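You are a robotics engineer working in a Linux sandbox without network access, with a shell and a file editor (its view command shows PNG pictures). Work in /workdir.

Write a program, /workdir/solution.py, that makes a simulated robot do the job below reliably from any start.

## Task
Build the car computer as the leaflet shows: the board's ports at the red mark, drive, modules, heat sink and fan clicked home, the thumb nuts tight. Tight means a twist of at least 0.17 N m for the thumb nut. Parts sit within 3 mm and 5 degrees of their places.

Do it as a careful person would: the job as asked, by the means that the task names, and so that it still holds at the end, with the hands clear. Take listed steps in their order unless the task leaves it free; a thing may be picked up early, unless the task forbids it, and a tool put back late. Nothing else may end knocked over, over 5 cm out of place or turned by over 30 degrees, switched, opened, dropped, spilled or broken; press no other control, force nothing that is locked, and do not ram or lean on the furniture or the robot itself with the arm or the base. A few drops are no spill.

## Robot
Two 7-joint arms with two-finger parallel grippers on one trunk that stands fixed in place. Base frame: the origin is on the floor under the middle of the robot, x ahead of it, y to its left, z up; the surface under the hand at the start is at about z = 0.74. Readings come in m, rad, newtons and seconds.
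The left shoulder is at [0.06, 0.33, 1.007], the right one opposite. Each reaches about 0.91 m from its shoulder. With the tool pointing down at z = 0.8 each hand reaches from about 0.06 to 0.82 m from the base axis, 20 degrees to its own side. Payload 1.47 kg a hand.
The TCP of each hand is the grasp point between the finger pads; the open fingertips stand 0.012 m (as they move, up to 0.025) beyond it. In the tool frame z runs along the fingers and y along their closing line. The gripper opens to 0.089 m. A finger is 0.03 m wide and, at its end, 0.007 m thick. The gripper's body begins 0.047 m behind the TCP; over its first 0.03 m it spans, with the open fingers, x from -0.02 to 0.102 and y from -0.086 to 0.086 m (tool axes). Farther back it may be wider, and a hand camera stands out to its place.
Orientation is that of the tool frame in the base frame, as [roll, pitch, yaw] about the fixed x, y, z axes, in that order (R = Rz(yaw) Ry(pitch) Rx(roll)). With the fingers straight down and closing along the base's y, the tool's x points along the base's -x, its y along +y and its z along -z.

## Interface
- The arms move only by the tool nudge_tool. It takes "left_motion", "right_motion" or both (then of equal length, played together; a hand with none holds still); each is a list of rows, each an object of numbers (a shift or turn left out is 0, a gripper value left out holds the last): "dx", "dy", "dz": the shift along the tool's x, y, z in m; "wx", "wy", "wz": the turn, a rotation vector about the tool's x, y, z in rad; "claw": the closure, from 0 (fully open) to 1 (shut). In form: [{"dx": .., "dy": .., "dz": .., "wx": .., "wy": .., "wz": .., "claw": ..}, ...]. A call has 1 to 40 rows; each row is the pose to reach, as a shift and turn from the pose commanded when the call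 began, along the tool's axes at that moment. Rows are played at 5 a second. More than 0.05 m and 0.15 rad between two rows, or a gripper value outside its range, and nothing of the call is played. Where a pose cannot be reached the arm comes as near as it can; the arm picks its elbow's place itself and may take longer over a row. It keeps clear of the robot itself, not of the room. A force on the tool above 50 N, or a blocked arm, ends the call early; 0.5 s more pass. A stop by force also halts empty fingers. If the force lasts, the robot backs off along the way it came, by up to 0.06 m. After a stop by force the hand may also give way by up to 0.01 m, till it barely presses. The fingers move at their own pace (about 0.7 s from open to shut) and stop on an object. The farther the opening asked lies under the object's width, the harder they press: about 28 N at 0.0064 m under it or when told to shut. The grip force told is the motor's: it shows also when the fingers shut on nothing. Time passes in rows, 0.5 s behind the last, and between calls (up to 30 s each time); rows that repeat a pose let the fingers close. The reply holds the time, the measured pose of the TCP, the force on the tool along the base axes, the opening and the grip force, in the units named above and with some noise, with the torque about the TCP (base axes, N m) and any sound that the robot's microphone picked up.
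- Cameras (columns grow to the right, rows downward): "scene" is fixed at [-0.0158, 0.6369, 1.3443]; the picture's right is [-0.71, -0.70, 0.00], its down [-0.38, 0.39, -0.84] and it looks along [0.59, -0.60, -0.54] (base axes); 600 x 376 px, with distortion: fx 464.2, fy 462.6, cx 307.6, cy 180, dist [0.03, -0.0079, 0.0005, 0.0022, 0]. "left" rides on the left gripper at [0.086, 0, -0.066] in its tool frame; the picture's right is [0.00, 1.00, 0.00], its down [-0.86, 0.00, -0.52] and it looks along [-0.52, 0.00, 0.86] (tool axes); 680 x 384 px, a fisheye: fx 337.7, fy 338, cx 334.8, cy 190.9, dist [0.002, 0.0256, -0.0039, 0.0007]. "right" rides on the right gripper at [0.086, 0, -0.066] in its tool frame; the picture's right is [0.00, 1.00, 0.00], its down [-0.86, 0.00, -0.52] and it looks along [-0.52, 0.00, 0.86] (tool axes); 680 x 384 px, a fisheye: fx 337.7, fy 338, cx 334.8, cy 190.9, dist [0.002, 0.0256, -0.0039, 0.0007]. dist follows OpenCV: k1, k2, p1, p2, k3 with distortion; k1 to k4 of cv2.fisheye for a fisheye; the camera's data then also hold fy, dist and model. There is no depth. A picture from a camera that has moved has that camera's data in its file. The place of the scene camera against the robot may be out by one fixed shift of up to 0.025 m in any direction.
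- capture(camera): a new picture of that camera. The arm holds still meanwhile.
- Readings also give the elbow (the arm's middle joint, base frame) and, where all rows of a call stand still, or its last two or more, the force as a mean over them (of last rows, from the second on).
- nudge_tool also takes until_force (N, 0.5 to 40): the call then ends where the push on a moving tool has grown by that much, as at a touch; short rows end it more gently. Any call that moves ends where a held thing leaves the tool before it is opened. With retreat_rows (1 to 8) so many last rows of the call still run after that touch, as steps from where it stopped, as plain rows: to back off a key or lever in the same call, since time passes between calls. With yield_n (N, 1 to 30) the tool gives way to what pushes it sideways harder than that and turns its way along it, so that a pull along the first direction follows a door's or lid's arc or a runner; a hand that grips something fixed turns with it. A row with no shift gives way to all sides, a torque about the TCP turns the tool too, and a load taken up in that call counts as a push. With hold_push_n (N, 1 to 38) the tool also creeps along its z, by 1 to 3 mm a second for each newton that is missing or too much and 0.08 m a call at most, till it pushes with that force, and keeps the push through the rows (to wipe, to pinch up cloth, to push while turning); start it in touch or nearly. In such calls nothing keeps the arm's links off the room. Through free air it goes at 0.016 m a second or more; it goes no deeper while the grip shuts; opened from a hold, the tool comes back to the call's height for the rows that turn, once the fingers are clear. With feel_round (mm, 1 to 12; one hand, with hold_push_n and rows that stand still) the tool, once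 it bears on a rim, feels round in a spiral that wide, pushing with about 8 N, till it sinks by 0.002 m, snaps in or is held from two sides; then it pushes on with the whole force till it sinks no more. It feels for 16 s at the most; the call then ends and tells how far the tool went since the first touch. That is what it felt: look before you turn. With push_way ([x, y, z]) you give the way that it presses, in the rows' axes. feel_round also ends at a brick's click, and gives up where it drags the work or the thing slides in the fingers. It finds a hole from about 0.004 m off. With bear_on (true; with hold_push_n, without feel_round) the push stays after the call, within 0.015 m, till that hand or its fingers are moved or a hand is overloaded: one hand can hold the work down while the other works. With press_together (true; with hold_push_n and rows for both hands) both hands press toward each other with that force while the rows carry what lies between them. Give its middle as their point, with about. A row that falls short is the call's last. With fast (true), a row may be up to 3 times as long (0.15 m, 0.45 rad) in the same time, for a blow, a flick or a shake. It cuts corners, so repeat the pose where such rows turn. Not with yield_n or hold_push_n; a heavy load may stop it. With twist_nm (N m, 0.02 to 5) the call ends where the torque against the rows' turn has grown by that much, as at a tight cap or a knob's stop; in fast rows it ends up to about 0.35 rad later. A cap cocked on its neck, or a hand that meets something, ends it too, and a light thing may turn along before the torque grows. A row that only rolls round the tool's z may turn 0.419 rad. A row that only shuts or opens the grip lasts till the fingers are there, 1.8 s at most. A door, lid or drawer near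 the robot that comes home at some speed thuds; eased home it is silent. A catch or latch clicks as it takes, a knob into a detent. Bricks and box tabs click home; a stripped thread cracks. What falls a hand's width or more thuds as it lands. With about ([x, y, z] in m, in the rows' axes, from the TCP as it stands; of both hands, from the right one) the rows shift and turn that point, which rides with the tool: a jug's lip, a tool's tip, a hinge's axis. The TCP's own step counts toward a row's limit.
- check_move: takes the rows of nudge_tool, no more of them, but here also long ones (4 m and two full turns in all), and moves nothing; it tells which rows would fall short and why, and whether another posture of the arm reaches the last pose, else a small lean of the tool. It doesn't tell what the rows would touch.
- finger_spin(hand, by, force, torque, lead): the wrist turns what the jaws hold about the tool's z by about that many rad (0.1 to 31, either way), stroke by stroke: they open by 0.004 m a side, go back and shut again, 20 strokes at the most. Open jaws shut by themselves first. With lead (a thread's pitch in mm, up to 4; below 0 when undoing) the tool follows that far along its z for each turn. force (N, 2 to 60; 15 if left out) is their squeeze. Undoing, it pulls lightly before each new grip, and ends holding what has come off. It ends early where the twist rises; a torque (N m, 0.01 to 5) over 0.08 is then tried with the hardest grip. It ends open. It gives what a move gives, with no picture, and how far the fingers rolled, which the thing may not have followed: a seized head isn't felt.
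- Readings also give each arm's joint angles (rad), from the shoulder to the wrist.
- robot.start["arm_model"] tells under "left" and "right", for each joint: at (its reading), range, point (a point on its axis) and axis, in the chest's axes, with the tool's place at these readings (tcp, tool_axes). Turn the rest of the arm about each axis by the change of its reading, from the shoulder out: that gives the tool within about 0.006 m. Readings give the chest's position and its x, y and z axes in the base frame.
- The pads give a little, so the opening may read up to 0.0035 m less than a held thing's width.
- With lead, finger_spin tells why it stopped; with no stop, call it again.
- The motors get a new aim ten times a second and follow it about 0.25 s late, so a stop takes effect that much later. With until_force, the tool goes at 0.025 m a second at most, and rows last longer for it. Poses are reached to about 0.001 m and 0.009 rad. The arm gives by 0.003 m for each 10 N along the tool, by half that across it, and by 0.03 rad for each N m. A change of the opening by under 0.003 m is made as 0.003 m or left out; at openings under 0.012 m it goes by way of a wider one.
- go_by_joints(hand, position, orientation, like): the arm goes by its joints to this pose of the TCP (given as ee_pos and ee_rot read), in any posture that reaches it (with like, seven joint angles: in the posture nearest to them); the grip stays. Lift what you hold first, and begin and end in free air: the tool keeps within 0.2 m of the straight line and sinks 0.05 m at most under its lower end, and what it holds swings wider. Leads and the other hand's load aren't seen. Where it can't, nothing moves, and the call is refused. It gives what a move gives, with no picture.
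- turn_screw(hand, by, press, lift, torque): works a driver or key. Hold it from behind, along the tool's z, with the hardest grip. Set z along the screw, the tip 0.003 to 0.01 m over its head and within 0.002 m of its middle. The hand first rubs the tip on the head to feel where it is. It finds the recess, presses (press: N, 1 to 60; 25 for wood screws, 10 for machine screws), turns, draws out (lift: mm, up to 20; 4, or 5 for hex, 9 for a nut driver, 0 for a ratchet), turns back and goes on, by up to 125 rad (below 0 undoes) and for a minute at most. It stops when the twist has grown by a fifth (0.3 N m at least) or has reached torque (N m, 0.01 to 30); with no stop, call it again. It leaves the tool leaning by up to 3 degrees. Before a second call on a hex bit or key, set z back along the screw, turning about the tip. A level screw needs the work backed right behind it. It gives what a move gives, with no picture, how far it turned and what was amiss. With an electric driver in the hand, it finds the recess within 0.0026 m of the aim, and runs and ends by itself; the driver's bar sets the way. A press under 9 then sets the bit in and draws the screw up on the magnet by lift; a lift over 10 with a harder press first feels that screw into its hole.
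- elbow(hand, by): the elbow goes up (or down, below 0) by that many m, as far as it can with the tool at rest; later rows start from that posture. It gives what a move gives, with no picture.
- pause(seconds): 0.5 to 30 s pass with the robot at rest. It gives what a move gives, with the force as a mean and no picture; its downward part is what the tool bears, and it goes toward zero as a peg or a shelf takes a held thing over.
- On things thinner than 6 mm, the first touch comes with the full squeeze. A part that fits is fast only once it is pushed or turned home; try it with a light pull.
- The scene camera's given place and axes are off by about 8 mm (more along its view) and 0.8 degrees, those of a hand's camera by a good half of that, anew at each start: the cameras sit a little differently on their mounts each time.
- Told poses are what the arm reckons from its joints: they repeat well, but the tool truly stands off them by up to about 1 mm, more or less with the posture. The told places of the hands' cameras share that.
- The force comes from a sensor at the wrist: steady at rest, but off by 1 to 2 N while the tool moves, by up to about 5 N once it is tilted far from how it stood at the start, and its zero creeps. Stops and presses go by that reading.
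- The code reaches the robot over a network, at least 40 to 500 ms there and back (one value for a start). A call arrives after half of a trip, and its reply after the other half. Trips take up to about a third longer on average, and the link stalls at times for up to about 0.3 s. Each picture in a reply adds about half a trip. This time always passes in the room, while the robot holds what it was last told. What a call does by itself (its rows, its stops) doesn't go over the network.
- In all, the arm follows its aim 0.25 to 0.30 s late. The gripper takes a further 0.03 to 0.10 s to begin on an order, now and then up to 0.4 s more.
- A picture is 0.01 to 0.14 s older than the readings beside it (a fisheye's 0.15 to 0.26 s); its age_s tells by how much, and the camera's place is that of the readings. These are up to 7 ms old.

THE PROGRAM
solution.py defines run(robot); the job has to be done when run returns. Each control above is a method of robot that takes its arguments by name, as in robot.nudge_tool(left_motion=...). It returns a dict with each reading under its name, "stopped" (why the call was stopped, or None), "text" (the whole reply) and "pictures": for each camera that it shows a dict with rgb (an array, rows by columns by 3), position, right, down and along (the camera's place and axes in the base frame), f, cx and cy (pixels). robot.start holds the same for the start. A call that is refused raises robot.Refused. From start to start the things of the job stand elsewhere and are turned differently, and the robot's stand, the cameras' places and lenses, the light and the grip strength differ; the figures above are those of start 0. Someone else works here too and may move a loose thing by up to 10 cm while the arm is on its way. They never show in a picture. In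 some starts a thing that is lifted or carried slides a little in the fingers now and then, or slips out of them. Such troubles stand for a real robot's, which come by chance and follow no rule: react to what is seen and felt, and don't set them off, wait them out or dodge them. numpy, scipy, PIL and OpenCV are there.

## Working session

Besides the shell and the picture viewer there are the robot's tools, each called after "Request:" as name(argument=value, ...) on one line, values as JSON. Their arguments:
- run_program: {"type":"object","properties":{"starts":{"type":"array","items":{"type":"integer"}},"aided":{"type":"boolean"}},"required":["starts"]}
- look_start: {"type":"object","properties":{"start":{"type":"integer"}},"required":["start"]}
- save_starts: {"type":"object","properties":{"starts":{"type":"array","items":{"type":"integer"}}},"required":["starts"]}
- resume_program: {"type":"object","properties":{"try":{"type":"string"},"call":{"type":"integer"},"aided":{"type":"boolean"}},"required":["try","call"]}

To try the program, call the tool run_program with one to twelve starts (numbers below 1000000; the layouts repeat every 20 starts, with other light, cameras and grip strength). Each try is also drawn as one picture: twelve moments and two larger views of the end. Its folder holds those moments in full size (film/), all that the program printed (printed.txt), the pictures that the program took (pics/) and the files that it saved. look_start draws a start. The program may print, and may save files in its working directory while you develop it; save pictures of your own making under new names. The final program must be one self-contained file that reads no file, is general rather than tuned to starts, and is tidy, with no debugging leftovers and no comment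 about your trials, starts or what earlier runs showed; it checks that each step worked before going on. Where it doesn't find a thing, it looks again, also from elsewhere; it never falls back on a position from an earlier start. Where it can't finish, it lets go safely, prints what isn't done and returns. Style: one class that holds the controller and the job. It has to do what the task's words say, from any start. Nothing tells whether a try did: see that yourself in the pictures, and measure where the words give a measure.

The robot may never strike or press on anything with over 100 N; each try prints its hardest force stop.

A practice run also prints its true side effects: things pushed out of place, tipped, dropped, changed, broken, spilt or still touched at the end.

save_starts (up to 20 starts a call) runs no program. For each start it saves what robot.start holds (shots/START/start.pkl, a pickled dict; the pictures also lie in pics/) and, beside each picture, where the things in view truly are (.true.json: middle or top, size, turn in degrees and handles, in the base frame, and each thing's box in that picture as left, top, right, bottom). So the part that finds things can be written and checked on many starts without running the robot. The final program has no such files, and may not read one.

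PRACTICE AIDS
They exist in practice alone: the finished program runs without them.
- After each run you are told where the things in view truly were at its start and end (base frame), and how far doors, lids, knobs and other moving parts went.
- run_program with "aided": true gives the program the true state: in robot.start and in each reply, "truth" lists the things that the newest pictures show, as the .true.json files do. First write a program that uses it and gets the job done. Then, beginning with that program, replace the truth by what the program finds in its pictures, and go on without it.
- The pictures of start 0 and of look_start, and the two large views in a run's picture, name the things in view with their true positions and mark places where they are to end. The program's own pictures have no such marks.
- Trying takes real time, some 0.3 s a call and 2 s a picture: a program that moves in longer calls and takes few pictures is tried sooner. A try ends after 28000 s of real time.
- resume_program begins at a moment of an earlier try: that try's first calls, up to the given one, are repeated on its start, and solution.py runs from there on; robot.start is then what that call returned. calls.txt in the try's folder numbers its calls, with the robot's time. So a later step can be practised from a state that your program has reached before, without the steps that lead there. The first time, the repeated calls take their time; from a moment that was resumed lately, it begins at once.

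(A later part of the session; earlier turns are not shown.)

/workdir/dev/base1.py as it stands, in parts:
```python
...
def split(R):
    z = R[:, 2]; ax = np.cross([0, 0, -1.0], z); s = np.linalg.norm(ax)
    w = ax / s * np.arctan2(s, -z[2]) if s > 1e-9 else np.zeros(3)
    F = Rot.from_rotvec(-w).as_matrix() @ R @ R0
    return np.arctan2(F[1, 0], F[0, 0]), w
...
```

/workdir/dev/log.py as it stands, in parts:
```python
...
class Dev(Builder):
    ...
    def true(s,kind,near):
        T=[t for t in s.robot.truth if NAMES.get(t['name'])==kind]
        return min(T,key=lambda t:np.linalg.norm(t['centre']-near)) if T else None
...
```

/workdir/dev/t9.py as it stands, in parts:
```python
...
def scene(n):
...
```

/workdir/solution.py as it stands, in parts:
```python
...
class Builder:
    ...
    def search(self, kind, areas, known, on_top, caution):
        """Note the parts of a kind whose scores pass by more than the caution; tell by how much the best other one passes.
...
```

View /workdir/pics/end029b.png

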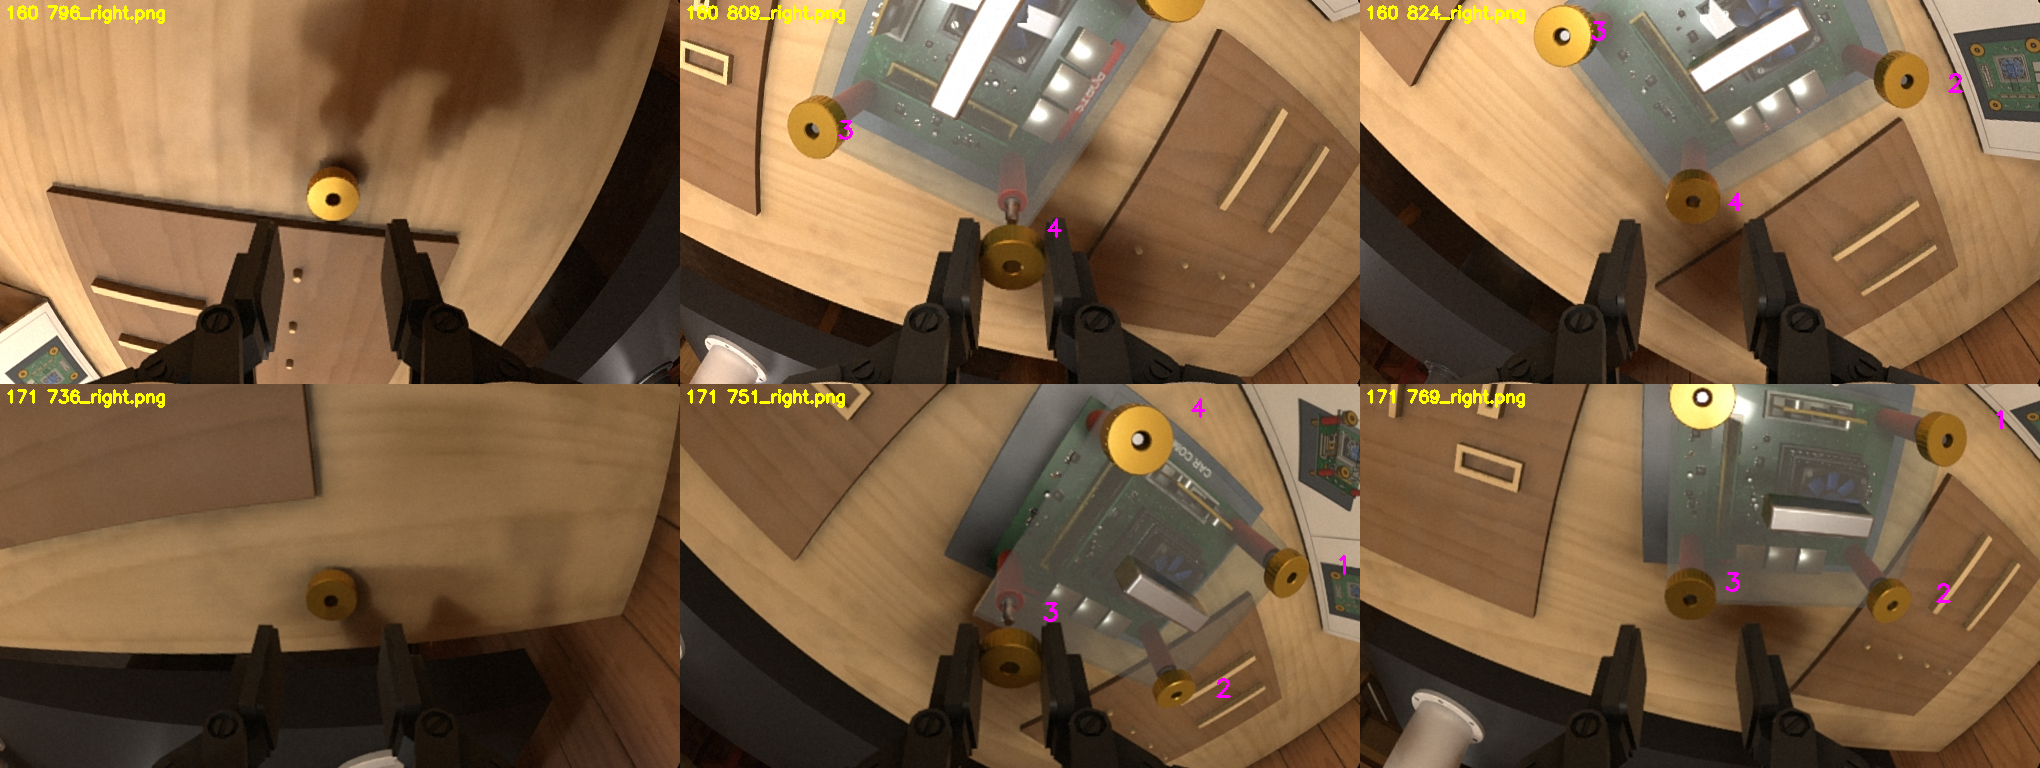

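```bash
cd /workdir; grep -n -i "SEATS\|symmetr\|TURNS" solution.py | head -40; ls pics | head -100; cat shots/0/pics/*scene.true.json | head -c 2500
```

```text
485:    """How the edge points move in the picture when the shape shifts and turns in a given frame."""
650:    turns, origins = places[:, :3, :3].transpose(0, 2, 1), places[:, None, :3, 3]
654:        ring = shape.middle[None] @ turns + origins + ring * (shape.radius + 6 * MM)
658:        ring = (shape.middle * [1, 1, 0] + half * ring / np.abs(ring).max(1, keepdims=True)) @ turns + origins
659:    points = np.concatenate([probe.points @ turns + origins, ring], 1).astype(np.float32)
660:    normals = np.concatenate([probe.normals @ turns, np.broadcast_to(UP, ring.shape)], 1)
885:SYMMETRY = dict(chassis=1, drive=1, board=1, power=2, memory=2, sink=2, fan=4, spacer=12, cover=2, nut=12)
894:    return [end @ spin(z=2 * np.pi * k / SYMMETRY[kind]) for end in ends for k in range(SYMMETRY[kind])]
935:        yaws = (0, np.pi) if SYMMETRY[kind] == 1 or face[3] == 2 else (0,)
end029.png
end029b.png
m.png
m2.png
mont0.png
mont1.png
z0.png
{"time_s": 0.0, "things": [{"name": "computer chassis", "centre": [0.633, 0.064, 0.784], "size": [0.18, 0.15, 0.088], "yaw": 172.0, "tilt": 0, "foot_top_z": [0.74, 0.828], "box": [228, 141, 328, 223]}, {"name": "main board", "centre": [0.662, 0.381, 0.766], "size": [0.132, 0.112, 0.018], "yaw": 155.0, "tilt": 0, "foot_top_z": [0.757, 0.775], "box": [105, 219, 173, 280]}, {"name": "clear cover", "centre": [0.658, -0.142, 0.768], "size": [0.136, 0.116, 0.022], "yaw": 108.0, "tilt": 0, "foot_top_z": [0.757, 0.779], "box": [298, 131, 363, 167]}, {"name": "red spacer", "centre": [0.53, -0.097, 0.769], "size": [0.014, 0.014, 0.042], "yaw": -90.0, "tilt": 0, "foot_top_z": [0.748, 0.79], "box":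 [356, 161, 363, 180]}, {"name": "red spacer", "centre": [0.535, -0.171, 0.769], "size": [0.014, 0.014, 0.042], "yaw": -104.0, "tilt": 0, "foot_top_z": [0.748, 0.79], "box": [374, 148, 381, 167]}, {"name": "red spacer", "centre": [0.53, -0.201, 0.769], "size": [0.014, 0.014, 0.042], "yaw": -90.0, "tilt": 0, "foot_top_z": [0.748, 0.79], "box": [383, 145, 391, 163]}, {"name": "red spacer", "centre": [0.398, -0.31, 0.761], "size": [0.014, 0.014, 0.042], "yaw": -142.0, "tilt": 0, "foot_top_z": [0.74, 0.782], "box": [455, 152, 464, 169]}, {"name": "disk drive", "centre": [0.525, 0.433, 0.753], "size": [0.078, 0.054, 0.01], "yaw": 118.0, "tilt": 0, "foot_top_z": [0.748, 0.757], "box": [121, 283, 178, 330]}, {"name": "heat sink", "centre": [0.494, 0.34, 0.757], "size": [0.046, 0.046, 0.018], "yaw": -92.0, "tilt": 0, "foot_top_z": [0.748, 0.766], "box": [190, 265, 229, 302]}, {"name": "cooling fan", "centre": [0.491, 0.26, 0.754], "size": [0.04, 0.04, 0.012], "yaw": -92.0, "tilt": 0, "foot_top_z": [0.748, 0.76], "box": [233, 250, 264, 275]}, {"name": "memory module", "centre": [0.641, 0.269, 0.763], "size": [0.004, 0.068, 0.03], "yaw": -92.0, "tilt": 0, "foot_top_z": [0.748, 0.778], "box": [185, 209, 205, 235]}, {"name": "power module", "centre": [0.564, 0.267, 0.764], "size": [0.044, 0.01, 0.033], "yaw": -92.0, "tilt": 0, "foot_top_z": [0.748, 0.781], "box": [209, 228, 231, 252]}, {"name": "thumb nut", "centre": [0.472, -0.097, 0.755], "size": [0.025, 0.025, 0.015], "yaw": -90.0, "tilt": 0, "foot_top_z": [0.748, 0.763], "box": [373, 180, 385, 190]}, {"name": "thumb nut", "centre": [0.472, -0.149, 0.755], "size": [0.025, 0.025, 0.015], "yaw": -90.0, "tilt": 0, "foot_top_z": [0.748, 0.763], "box": [388, 171, 399, 181]}, {"name": "thumb nut", "centre": [0.45, -0.211, 0.755], "size":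 [
```

```bash
cd /workdir && cat src/c_parts.py
```

```text
# ---------------------------------------------------------------- the parts, each with its origin under its middle

POSTS = [(x, y) for x in (-56, 56) for y in (-46, 46)]
WALL = box(None, -600, 1000, -100, 0, -40, 900)
SOLIDS = dict(
    chassis=box("grey", -90, 90, -75, 75, 6.4, 9.4) + box("red", -35, 35, 62, 71, 10, 13.5)
    + both_ways(box("black", 39.4, 43, -31, 31, 10, 15.7) + box("black", 24, 43, 27.4, 31, 10, 15.7)
                + box("black", 24, 43, -31, -27.4, 10, 15.7))
    + sum((rod("yellow", x, y, 5.6, 10, 29) + rod("metal", x, y, 2.9, 29, 87.7) for x, y in POSTS), []),
    drive=box("grey", -38.6, 38.6, -26.6, 26.6, 0, 9.3) + box("white", -30, 30, -21, 8.6, 9.5, 9.52)
    + box("blue", -30, 30, 8.6, 21, 9.5, 9.52),
    board=box("green", -66, 66, -56, 56, 0.4, 2) + sum((rod("hole", x, y, 3.7, 2, 2.02) for x, y in POSTS), [])
    + sum((box("metal", x - 8.8, x + 8.8, 37, 54.8, 2, 18) for x in (-20, 0, 20)), [])
    + frame("black", -44, 8, -23, 29, 2, 6.7, 2.5) + box("metal", -33, -3, -12, 18, 2, 4)
    + frame("yellow", 31, 41, -37, 37, 2, 8.8, 2.5) + frame("white", -30, 20, -52, -36, 2, 8.8, 2.5),
    power=box("ivory", -22, 22, -5, 5, 0, 11.9) + box("bright", -22, 22, -5, 5, 11.9, 11.905)
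    + box("yellow", -22, 22, -0.8, 0.8, 11.9, 33)
    + both_ways(box("dull", -17.5, -6.5, -4.8, -0.8, 17.8, 28.8) + box("dull", -3.2, 3.8, -2, -0.8, 19.3, 26.3)
                + box(None, 8, 16, -5, -0.8, 13, 31)),
    memory=box("green", -0.8, 0.8, -33.7, 33.7, 3.6, 30.2) + box("gold", -0.8, 0.8, -33.7, 33.7, 0, 3.6)
    + both_ways(sum((box("chip", 0.8, 2, y - 5.9, y + 5.9, 8.4, 25.8) for y in (-24, -8, 8, 24)), [])),
    sink=box("metal", -22.8, 22.8, -22.8, 22.8, 0, 15) + frame("black", -23, 23, -23, 23, 15, 18, 2.5),
    fan=box("black", -19.8, 19.8, -19.8, 19.8, 0.5, 11.5) + rod("blue", 0, 0, 7, 11.5, 11.8),
    spacer=rod("red", 0, 0, 7, 0, 42) + rod("hole", 0, 0, 3.6, -0.02, 0) + rod("hole", 0, 0, 3.6, 42, 42.02),
    cover=box("glass", -68, 68, -58, 58, 0.5, 4) + box("metal", -23.8, 23.8, -5.6, 5.6, 4, 21.8)
    + sum((rod("hole", x, y, 3.7, 4, 4.02) for x, y in POSTS), []),
    nut=rod("yellow", 0, 0, 12.5, 6, 15) + rod("yellow", 0, 0, 7, 0, 6)
    + rod("hole", 0, 0, 3.2, -0.02, 0) + rod("hole", 0, 0, 3.2, 15, 15.02),
    left_mat=box("brown", -130, 130, -135, 135, 0, 8) + box("pale", 15, 105, 11, 19, 8, 17)
    + box("pale", 15, 105, 81, 89, 8, 17) + frame("pale", 34.5, 115.5, -83.5, -66.5, 8, 16, 5.5)
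    + frame("pale", -13, 9, -108, -52, 8, 14, 4.5),
    right_mat=box("brown", -130, 130, -110, 110, 0, 8) + box("pale", 20, 110, -39, -31, 8, 17)
    + box("pale", 20, 110, 31, 39, 8, 17) + sum((rod("pale", -40, y, 2, 8, 16) for y in (-78, -26, 26, 78)), []),
    leaflet=box("white", 7, 307, -210, 210, 0, 2) + box(None, 0, 7, -210, 210, 0, 2),
    wall=WALL, room=WALL + box(None, 0, 1000, 0, 1200, -40, 0),
)
LEAFLET_SLOPE = 1.05
SHAPES = {name: make_shape(solids) for name, solids in SOLIDS.items()}
```

```bash
cd /workdir && sed -n 880,960p solution.py; python3 - <<'E'
import json
j=json.load(open(__import__('glob').glob('shots/0/pics/*scene.true.json')[0]))
print(j.keys())
for k in j:
    if k!='things': print(k,j[k])
E
ls runs | head -30; ls runs/029_start178/pics | head -50
```

```text
    fan=[(0, 0, 0, 0, 40, 20, 4.5, 12)],
    spacer=[(0, 0, 0, 1, 14, 0.5, 18, 42), (1.5, 0, 0, 1, 14, 0.5, 1, 41), (3, 0, 0, 2, 42, 4, -6, 6)],
    cover=[(0, 0, 0, 1, 12, 23, 6, 22), (1, 0, 0, 0, 48, 6, 6, 22)],
    nut=[(0, 0, 0, 1, 25, 0.5, 4, 15), (3, 0, 0, 2, 15, 4, -6, 6)])
FACE_AXES = spin(z=np.pi / 2), np.eye(4), pose(turn=np.eye(3)[:, [1, 2, 0]])
SYMMETRY = dict(chassis=1, drive=1, board=1, power=2, memory=2, sink=2, fan=4, spacer=12, cover=2, nut=12)
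LEANS = np.arange(-15, 17) * np.pi / 16


def alike(kind, place):
    """All the poses in which a thing looks as it does in this one."""
    if kind in ROUND and 0.05 < tilt(place) < 3.1:
        place = place @ spin(z=np.arctan2(-place[2, 0], place[2, 1]))
    ends = [place] + [place @ shift(z=0.042) @ spin(x=np.pi)] * (kind == "spacer")
    return [end @ spin(z=2 * np.pi * k / SYMMETRY[kind]) for end in ends for k in range(SYMMETRY[kind])]


def slant(tool):
    """How far the fingers are from pointing down."""
    return np.pi - tilt(tool)


@functools.lru_cache(maxsize=4096)
def lay_pads(face, yaw, lean, aside, floors):
    """The tool's pose on a pair of faces, as deep as the floors allow; these are planes in the thing's frame."""
    cost, x, y, axis, width, breadth, low, high = face
    centre = shift(x * MM, y * MM, width / 2 * MM * (axis == 2)) @ FACE_AXES[axis] @ shift(z=(low + high) / 2 * MM)
    turn, half, steps = fingers_down(yaw, lean), (high - low) / 2 * MM, np.linspace(-1, 1, 7)
    spots = np.array([(a * breadth * MM, 0, b * half) for a in steps for b in steps]) @ turn[:3, :3]
    sideways = np.arange(-14, 15, 2) if lean and not aside else aside
    tips = np.stack(np.meshgrid(sideways, 0, np.arange(-12, 25, 0.2)), -1).reshape(-1, 3) * MM
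    inside = np.minimum(tips[:, 2:] - spots[:, 2], 0.015 - np.abs(tips[:, :1] - spots[:, 0]))
    outline = np.array(list(itertools.product((-15, 15), (-width / 2 - 8, width / 2 + 8), [0]))) * MM
    corners = carry(turn, tips[:, None] + outline)
    floors = np.array(floors)
    free = np.all(carry(centre, corners) @ floors[:, :3].T >= floors[:, 3], axis=(1, 2))
    free &= (corners[..., 2].min(1) > -half - 1e-6) | (abs(lean) > 1.6)
    best = np.argmax(free * (1 + np.clip(inside, 0, 0.008).mean(1) - 0.01 * np.abs(tips).sum(1)))
    depth = inside[best].max() * free[best]
    return dict(hold=centre @ turn @ shift(*tips[best] - tip_length(width * MM) * UP), width=width * MM,
                middle=centre[:3, 3], depth=depth, cost=cost + 0.1 * abs(aside) + 6 * max(1 - depth / 0.01, 0) ** 2)


def grips(kind, place, goals, slants, tight=False):
    """The ways to take a thing so that it can be held at some of the goals, with the fingers slanting no more than given.

    In a tight spot, or if it is very flat, the fingers may also take it with less of their pads.
    """
    def floor(at, spare):
        return (*at[2, :3].round(3), round(lowest(SHAPES[kind], at) - at[2, 3] + spare * MM, 4))

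    tight = tight or carry(place, SHAPES[kind].middle)[2] - lowest(SHAPES[kind], place) < 0.003
    spares, asides, least = ((0, 2.6, 5, 8.4), (0, -10, 10), 1.5 * MM) if tight else ((0.8, 2.6), (0,), 2.4 * MM)
    found, starts = [], alike(kind, place)
    for face in FACES[kind]:
        yaws = (0, np.pi) if SYMMETRY[kind] == 1 or face[3] == 2 else (0,)
        for yaw, lean in itertools.product(yaws, LEANS if face[3] < 2 else (0, np.pi / 2)):
            turn = FACE_AXES[face[3]] @ fingers_down(yaw, lean)
            ends = [goal for goal in goals if slant(goal @ turn) < slants[1] and abs(goal[2] @ turn[:, 1]) < 0.2]
            ends.sort(key=lambda goal: round(slant(goal @ turn), 1))
            for start, aside in itertools.product(starts if ends else (), asides):
                depth = np.inf
                for spare in spares if slant(start @ turn) < slants[0] else ():
                    floors = floor(start, spare), floor(ends[0], min(spare, 2.6))
                    grip = SimpleNamespace(**lay_pads(face, yaw, lean, aside, floors), start=start, ends=ends)
                    if least < grip.depth < depth:
                        grip.cost += 8 * slant(ends[0] @ turn) * (slants[1] < 1)
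                        found.append(grip)
                        depth = grip.depth
    return found


def strain(arm, tool):
    """How awkward a pose is for the arm."""
    across = max(-arm.side * tool[1, 3], 0)
    stretch = max(0.03 - spare_reach(arm, tool), 0)
    cramp = max(0.26 - carry(tool, -0.247 * UP)[0], 0)
    return 100 * stretch + 30 * cramp + 4 * across + 1.5 * (wrist_roll(arm, tool) / np.pi) ** 4 + 2 * slant(tool) ** 2


# ---------------------------------------------------------------- the robot and its job
dict_keys(['time_s', 'things'])
time_s 0.0
002_start0
003_start0
004_start5
005_start9
006_start1
006_start10
006_start13
006_start3
007_start5
008_start5
009_start5
010_start20
010_start21
010_start22
010_start23
010_start24
010_start26
010_start27
010_start28
010_start29
010_start30
010_start32
010_start34
011_start25
011_start27
011_start29
012_start27
013_start27
014_start41
014_start43
000_left.json
000_left.png
000_right.json
000_right.png
000_scene.json
000_scene.png
002_left.json
002_left.png
004_right.json
004_right.png
013_right.json
013_right.png
017_right.json
017_right.png
021_right.json
021_right.png
024_right.json
024_right.png
028_right.json
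028_right.png
032_right.json
032_right.png
035_right.json
035_right.png
043_left.json
043_left.png
046_left.json
046_left.png
050_left.json
050_left.png
053_left.json
053_left.png
057_left.json
057_left.png
061_left.json
061_left.png
064_left.json
064_left.png
070_left.json
070_left.png
077_left.json
077_left.png
085_left.json
085_left.png
101_left.json
101_left.png
104_left.json
104_left.png
124_left.json
124_left.png
```

```bash
cd /workdir && ls runs/002_start0/pics runs/003_start0/pics | grep png; python3 - <<'E'
import glob,cv2,numpy as np
fs=sorted(glob.glob('runs/003_start0/pics/*.png'))+sorted(glob.glob('runs/002_start0/pics/*.png'))
t=[]
for f in fs[:30]:
    im=cv2.resize(cv2.imread(f),(340,192)); cv2.putText(im,f[5:8]+f.split('/')[-1],(3,14),0,.5,(0,255,255),1); t.append(im)
while len(t)%5: t.append(t[0]*0)
cv2.imwrite('pics/leaf_idx.png',np.vstack([np.hstack(t[i:i+5]) for i in range(0,len(t),5)]))
E
```

```text
000_left.png
000_right.png
000_scene.png
002_left.png
004_left.png
000_left.png
000_right.png
000_scene.png
002_left.png
004_left.png
007_left.png
009_left.png
011_left.png
014_left.png
016_left.png
018_left.png
021_left.png
023_left.png
025_left.png
028_left.png
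030_left.png
032_right.png
035_right.png
037_right.png
039_right.png
```

View /workdir/pics/leaf_idx.png

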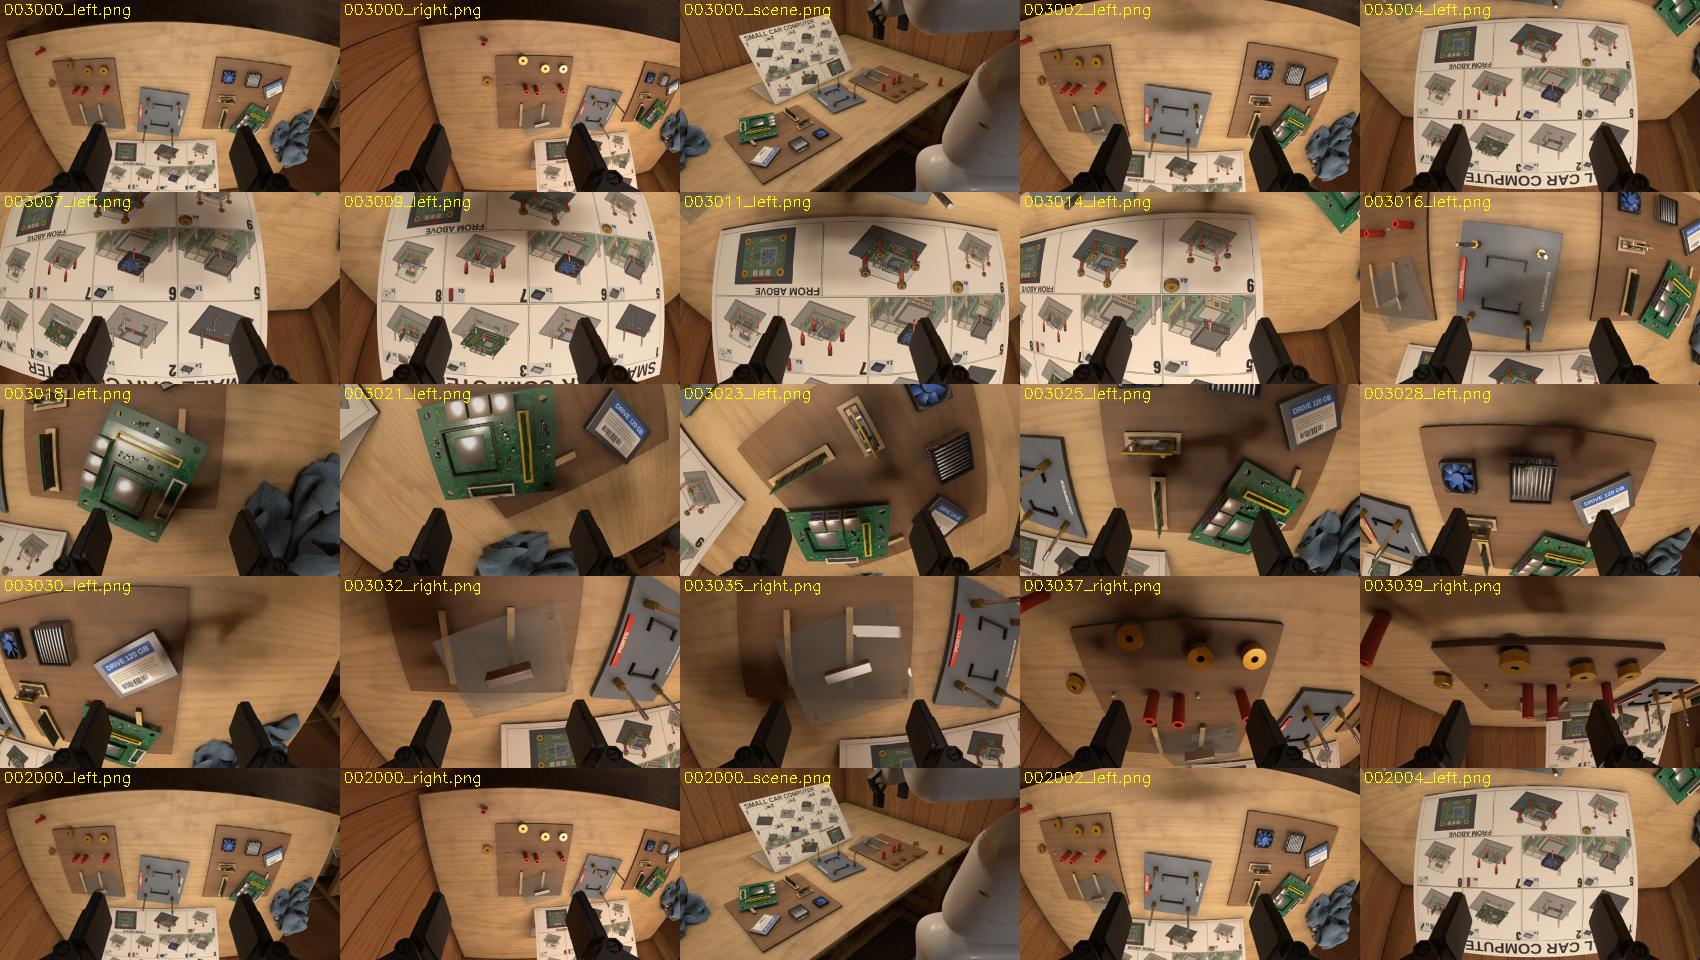

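```bash
cd /workdir && python3 - <<'E'
import glob,cv2,numpy as np,re,json
C={160:(.633,.064),162:(.451,.075),163:(.65,.045),165:(.532,.073),167:(.498,.073),169:(.630,-.029),170:(.482,.092),171:(.535,.065),174:(.652,.019),175:(.475,-.038),178:(.6,.082),179:(.492,.052)}
tiles=[]
def proj(j,p):
    d=np.array(p)-j['position']; v=np.array([d@j['right'],d@j['down'],d@j['along']])
    th=np.arctan2(np.hypot(*v[:2]),v[2]); return v[:2]/np.hypot(*v[:2])*th*j['f']+[j['cx'],j['cy']], np.linalg.norm(d)
for s,c in C.items():
    fs=sorted(glob.glob(f'runs/029_start{s}/pics/*_[lr]*.png'),key=lambda f:int(re.search(r'/(\d+)_\w+\.png',f)[1]))
    best=None
    for f in fs:
        n=int(re.search(r'/(\d+)_\w+\.png',f)[1])
        if n>330: break
        j=json.load(open(f[:-4]+'.json')); u,r=proj(j,[*c,.76])
        if not(60<u[0]<620 and 30<u[1]<300 and r<.33): continue
        im=cv2.imread(f); k=int(.022/r*338); x,y=u.astype(int)
        p=cv2.cvtColor(im[max(y-k,0):y+k,x-k:x+k],cv2.COLOR_BGR2HSV).astype(int)
        green=((p[...,0]>35)&(p[...,0]<90)&(p[...,1]>70)).mean(); blue=((p[...,0]>98)&(p[...,0]<125)&(p[...,1]>80)).mean()
        if green<.05 and blue>.04 and (best is None or not best[4]): best=[f,im,u,r,False]
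        if best and green>.3 and n>int(re.search(r'/(\d+)_\w+\.png',best[0])[1])+25: best[4]=True
    if best is None: print(s,'none'); tiles.append(np.zeros((330,400,3),np.uint8)); continue
    f,im,u,r,_=best; k=int(.085/r*338)
    t=cv2.resize(cv2.getRectSubPix(im,(int(2.42*k),2*k),tuple(map(float,u))),(400,330),interpolation=cv2.INTER_CUBIC)
    cv2.putText(t,f'{s} {f.split("/")[-1]}',(5,18),0,.55,(0,255,255),2); tiles.append(t)
cv2.imwrite('pics/drive029.png',np.vstack([np.hstack(tiles[i:i+4]) for i in range(0,12,4)]))
E
cmp solution.py runs/029_start160/solution.py && echo same; grep -n "NUT_TORQUE" solution.py; grep -h -c . runs/029_start*/printed.txt | tr '\n' ' '; cat runs/029_start*/printed.txt | sort | uniq -c
```

```text
163 none
same
983:NUT_TORQUE = 0.22
1642:        spins = (self.call("finger_spin", hand=hand, by=31, lead=1.0, torque=NUT_TORQUE) for _ in range(4))
2 1 1 6 1 3 4 1 1 1 4 3      12 The computer is built.
      1 Trouble: stopped (left hand): the held thing left the tool; the commanded pose is now the measured one
      1 Trouble: stopped (right hand): the held thing left the tool; the commanded pose is now the measured one
      2 Trouble: the board has slipped out of the fingers
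      2 Trouble: the cover has slipped out of the fingers
      3 Trouble: the drive has slipped out of the fingers
      2 Trouble: the fan has been moved
      2 Trouble: the memory has slipped out of the fingers
      1 Trouble: the sink has been moved
      2 Trouble: the spacer has slipped out of the fingers
```

View /workdir/pics/drive029.png

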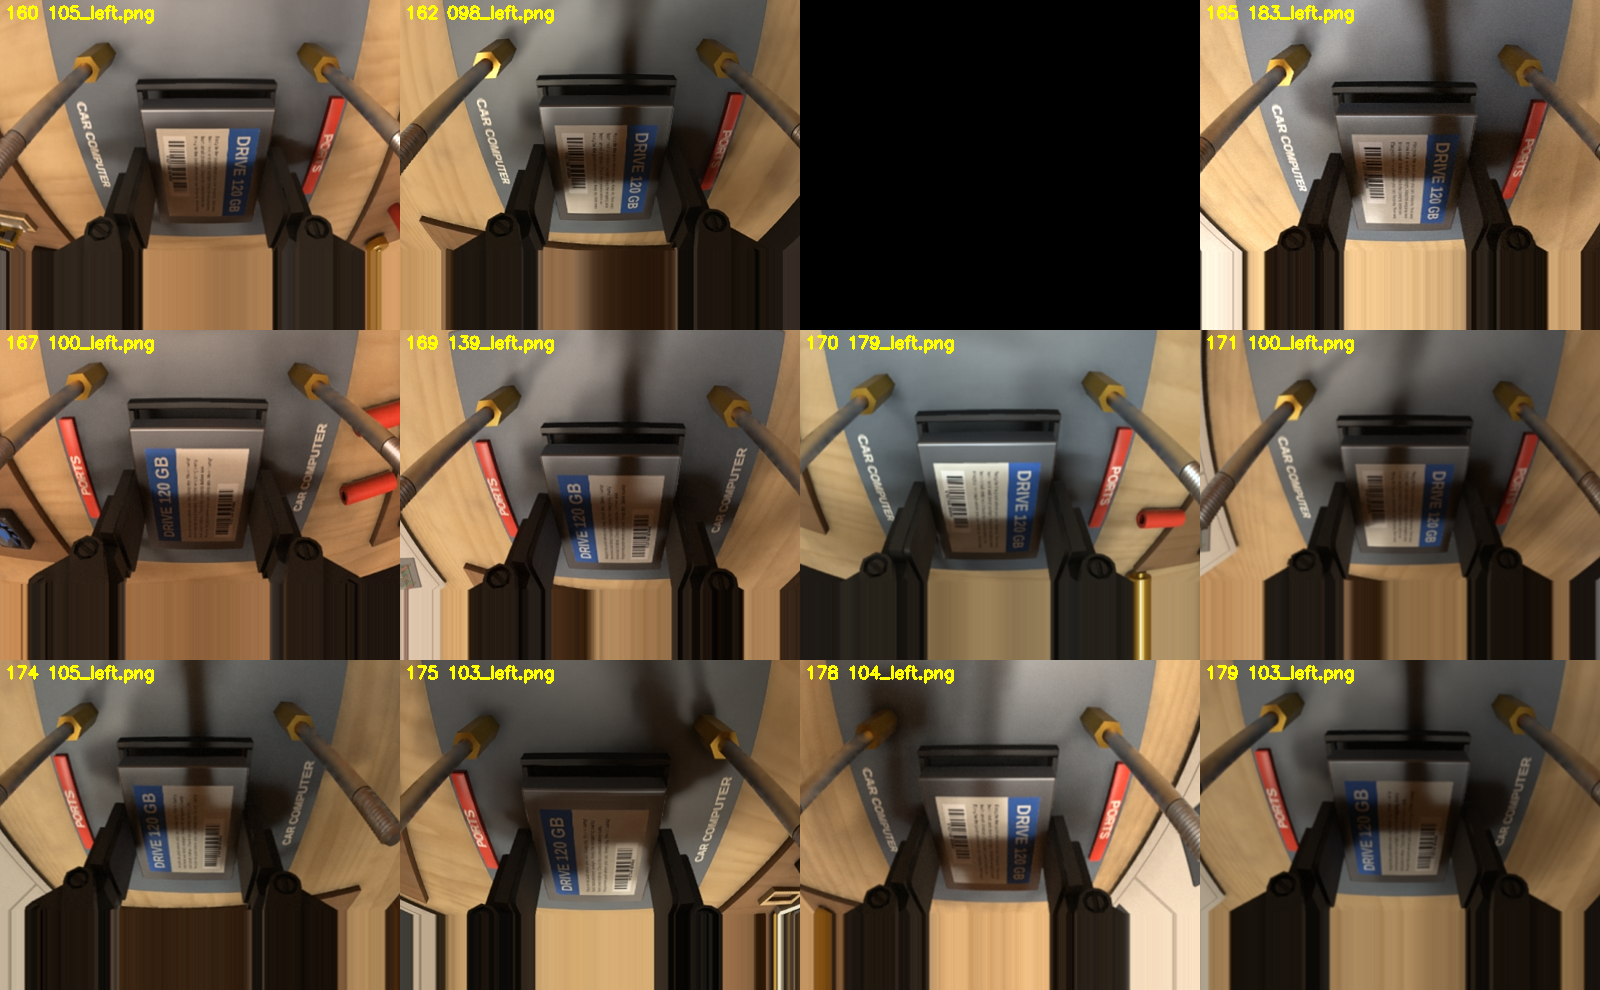

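```bash
cd /workdir && grep -n "def press\b" -A48 solution.py | head -90; grep -n "def install" -A50 solution.py | head -80; for s in 163 160; do ls runs/029_start$s/pics | grep png | sed -n 18,36p | tr '\n' ' '; echo; done
```

```text
1103:    def press(self, hand):
1104-        """Press down firmly, and ease off by steps, or the arm would pull as it springs back."""
1105-        for force in (12, 30, 12, 3):
1106-            self.push(hand, force)
1107-
1108-    def jaws(self, hand, opening):
1109-        self.play(hand, [dict(claw=float(np.clip(1 - opening / FULL_OPENING, 0, 1)))])
1110-
1111-    def is_clear(self, hand, joints, margin, obstacles):
1112-        """Whether gripper, load and arm keep their distance in this posture."""
1113-        arm, load = self.arms[hand], self.held(hand)
1114-        wall = min(self.room.at[1, 3] + 0.012, rightmost(arm, self.joints(hand)) - 0.004)
1115-        tool = forward(arm, joints)[0]
1116-        bodies = [(hull_shape(round(self.opening(hand), 3)), tool)] + ([(load.shape, tool @ load.at)] if load else [])
1117-        return rightmost(arm, joints) > wall and gap(bodies, obstacles, margin) >= margin
1118-
1119-    def rise(self, hand, height):
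1120-        if self.tool(hand)[2, 3] < height - 0.002:
1121-            stopped = self.move(hand, raised(self.arms[hand], self.tool(hand), height))
1122-            if stopped:
1123-                raise RuntimeError(stopped)
1124-
1125-    def route(self, hand, goal):
1126-        """The lowest height at which the arm is free to cross to a pose, with the pose and posture there; or None."""
1127-        arm, start, obstacles = self.arms[hand], self.tool(hand), self.obstacles()
1128-        for height in HEIGHTS:
1129-            over = raised(arm, goal, height)
1130-            rises = height > max(start[2, 3], HEIGHTS[0]) + 0.002
1131-            first = posture(arm, raised(arm, start, height)) if rises else self.joints(hand)
1132-            last = posture(arm, over)
1133-            if first is not None and last is not None:
1134-                count = 4 + int(np.abs(last - first) @ [30, 30, 20, 20, 10, 10, 4])
1135-                if all(self.is_clear(hand, joints, 0.014, obstacles) for joints in np.linspace(first, last, count)):
1136-                    return height, over, last
1137-        return None
1138-
1139-    def cross(self, hand, joints, tool, halvings=3):
1140-        """Go by the joints to a posture and its pose; where the robot finds no way, go half of it first."""
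1141-        try:
1142-            return self.call("go_by_joints", hand=hand, position=(tool[:3, 3] - self.offsets[hand]).tolist(),
1143-                             orientation=Rotation.from_matrix(tool[:3, :3]).as_euler("xyz").tolist(), like=joints.tolist())
1144-        except RuntimeError:
1145-            if not halvings:
1146-                raise
1147-        middle = (self.joints(hand) + joints) / 2
1148-        return (self.cross(hand, middle, forward(self.arms[hand], middle)[0], halvings - 1)
1149-                or self.cross(hand, joints, tool, halvings - 1))
1150-
1151-    def travel(self, hand, goal):
058_left.png 062_left.png 069_left.png 087_left.png 091_left.png 094_left.png 100_left.png 106_left.png 114_left.png 129_left.png 132_left.png 150_left.png 154_left.png 161_left.png 176_left.png 179_left.png 190_left.png 197_left.png 203_left.png 
062_left.png 066_left.png 072_left.png 078_left.png 086_left.png 102_left.png 105_left.png 124_left.png 127_left.png 134_left.png 147_left.png 150_left.png 153_left.png 158_left.png 161_left.png 168_left.png 180_left.png 183_left.png 191_left.png 
```

```bash
cd /workdir && python3 - <<'E'
import glob,cv2,numpy as np,re,json
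C={160:(.633,.064,105),162:(.451,.075,98),163:(.65,.045,90),165:(.532,.073,183),167:(.498,.073,100),169:(.630,-.029,139),170:(.482,.092,179),171:(.535,.065,100),174:(.652,.019,105),175:(.475,-.038,103),178:(.6,.082,104),179:(.492,.052,103)}
def proj(j,p):
    d=np.array(p)-j['position']; v=np.array([d@j['right'],d@j['down'],d@j['along']])
    th=np.arctan2(np.hypot(*v[:2]),v[2]); return v[:2]/np.hypot(*v[:2])*th*j['f']+[j['cx'],j['cy']], np.linalg.norm(d)
tiles=[]
for s,c in C.items():
    fs=sorted(glob.glob(f'runs/029_start{s}/pics/*_[lr]*.png'),key=lambda f:int(re.search(r'/(\d+)_\w+\.png',f)[1]))
    pick=None
    for f in fs:
        n=int(re.search(r'/(\d+)_\w+\.png',f)[1])
        if n<=c[2] or n>c[2]+130: continue
        j=json.load(open(f[:-4]+'.json')); u,r=proj(j,[*c[:2],.76])
        if not(15<u[0]<665 and 15<u[1]<370 and r<.5): continue
        im=cv2.imread(f); k=max(int(.025/r*338),4); x,y=u.astype(int)
        p=cv2.cvtColor(im[max(y-k,0):y+k,max(x-k,0):x+k],cv2.COLOR_BGR2HSV).astype(int)
        green=((p[...,0]>35)&(p[...,0]<90)&(p[...,1]>70)).mean(); blue=((p[...,0]>98)&(p[...,0]<125)&(p[...,1]>70)).mean()
        if green<.1 and blue>.02 and (pick is None or s==163): pick=(f,im,u,r)
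    if pick is None: print(s,'none'); tiles.append(np.zeros((330,400,3),np.uint8)); continue
    f,im,u,r=pick; k=int(.075/r*338); im=cv2.copyMakeBorder(im,300,300,300,300,cv2.BORDER_CONSTANT)
    t=cv2.resize(cv2.getRectSubPix(im,(int(2.42*k),2*k),tuple(map(float,u+300))),(400,330),interpolation=cv2.INTER_CUBIC)
    cv2.putText(t,f'{s} {f.split("/")[-1]}',(5,18),0,.55,(0,255,255),2); tiles.append(t)
cv2.imwrite('pics/drive029b.png',np.vstack([np.hstack(tiles[i:i+4]) for i in range(0,12,4)]))
E
```

```text
160 none
162 none
163 none
167 none
169 none
170 none
174 none
175 none
178 none
179 none
```

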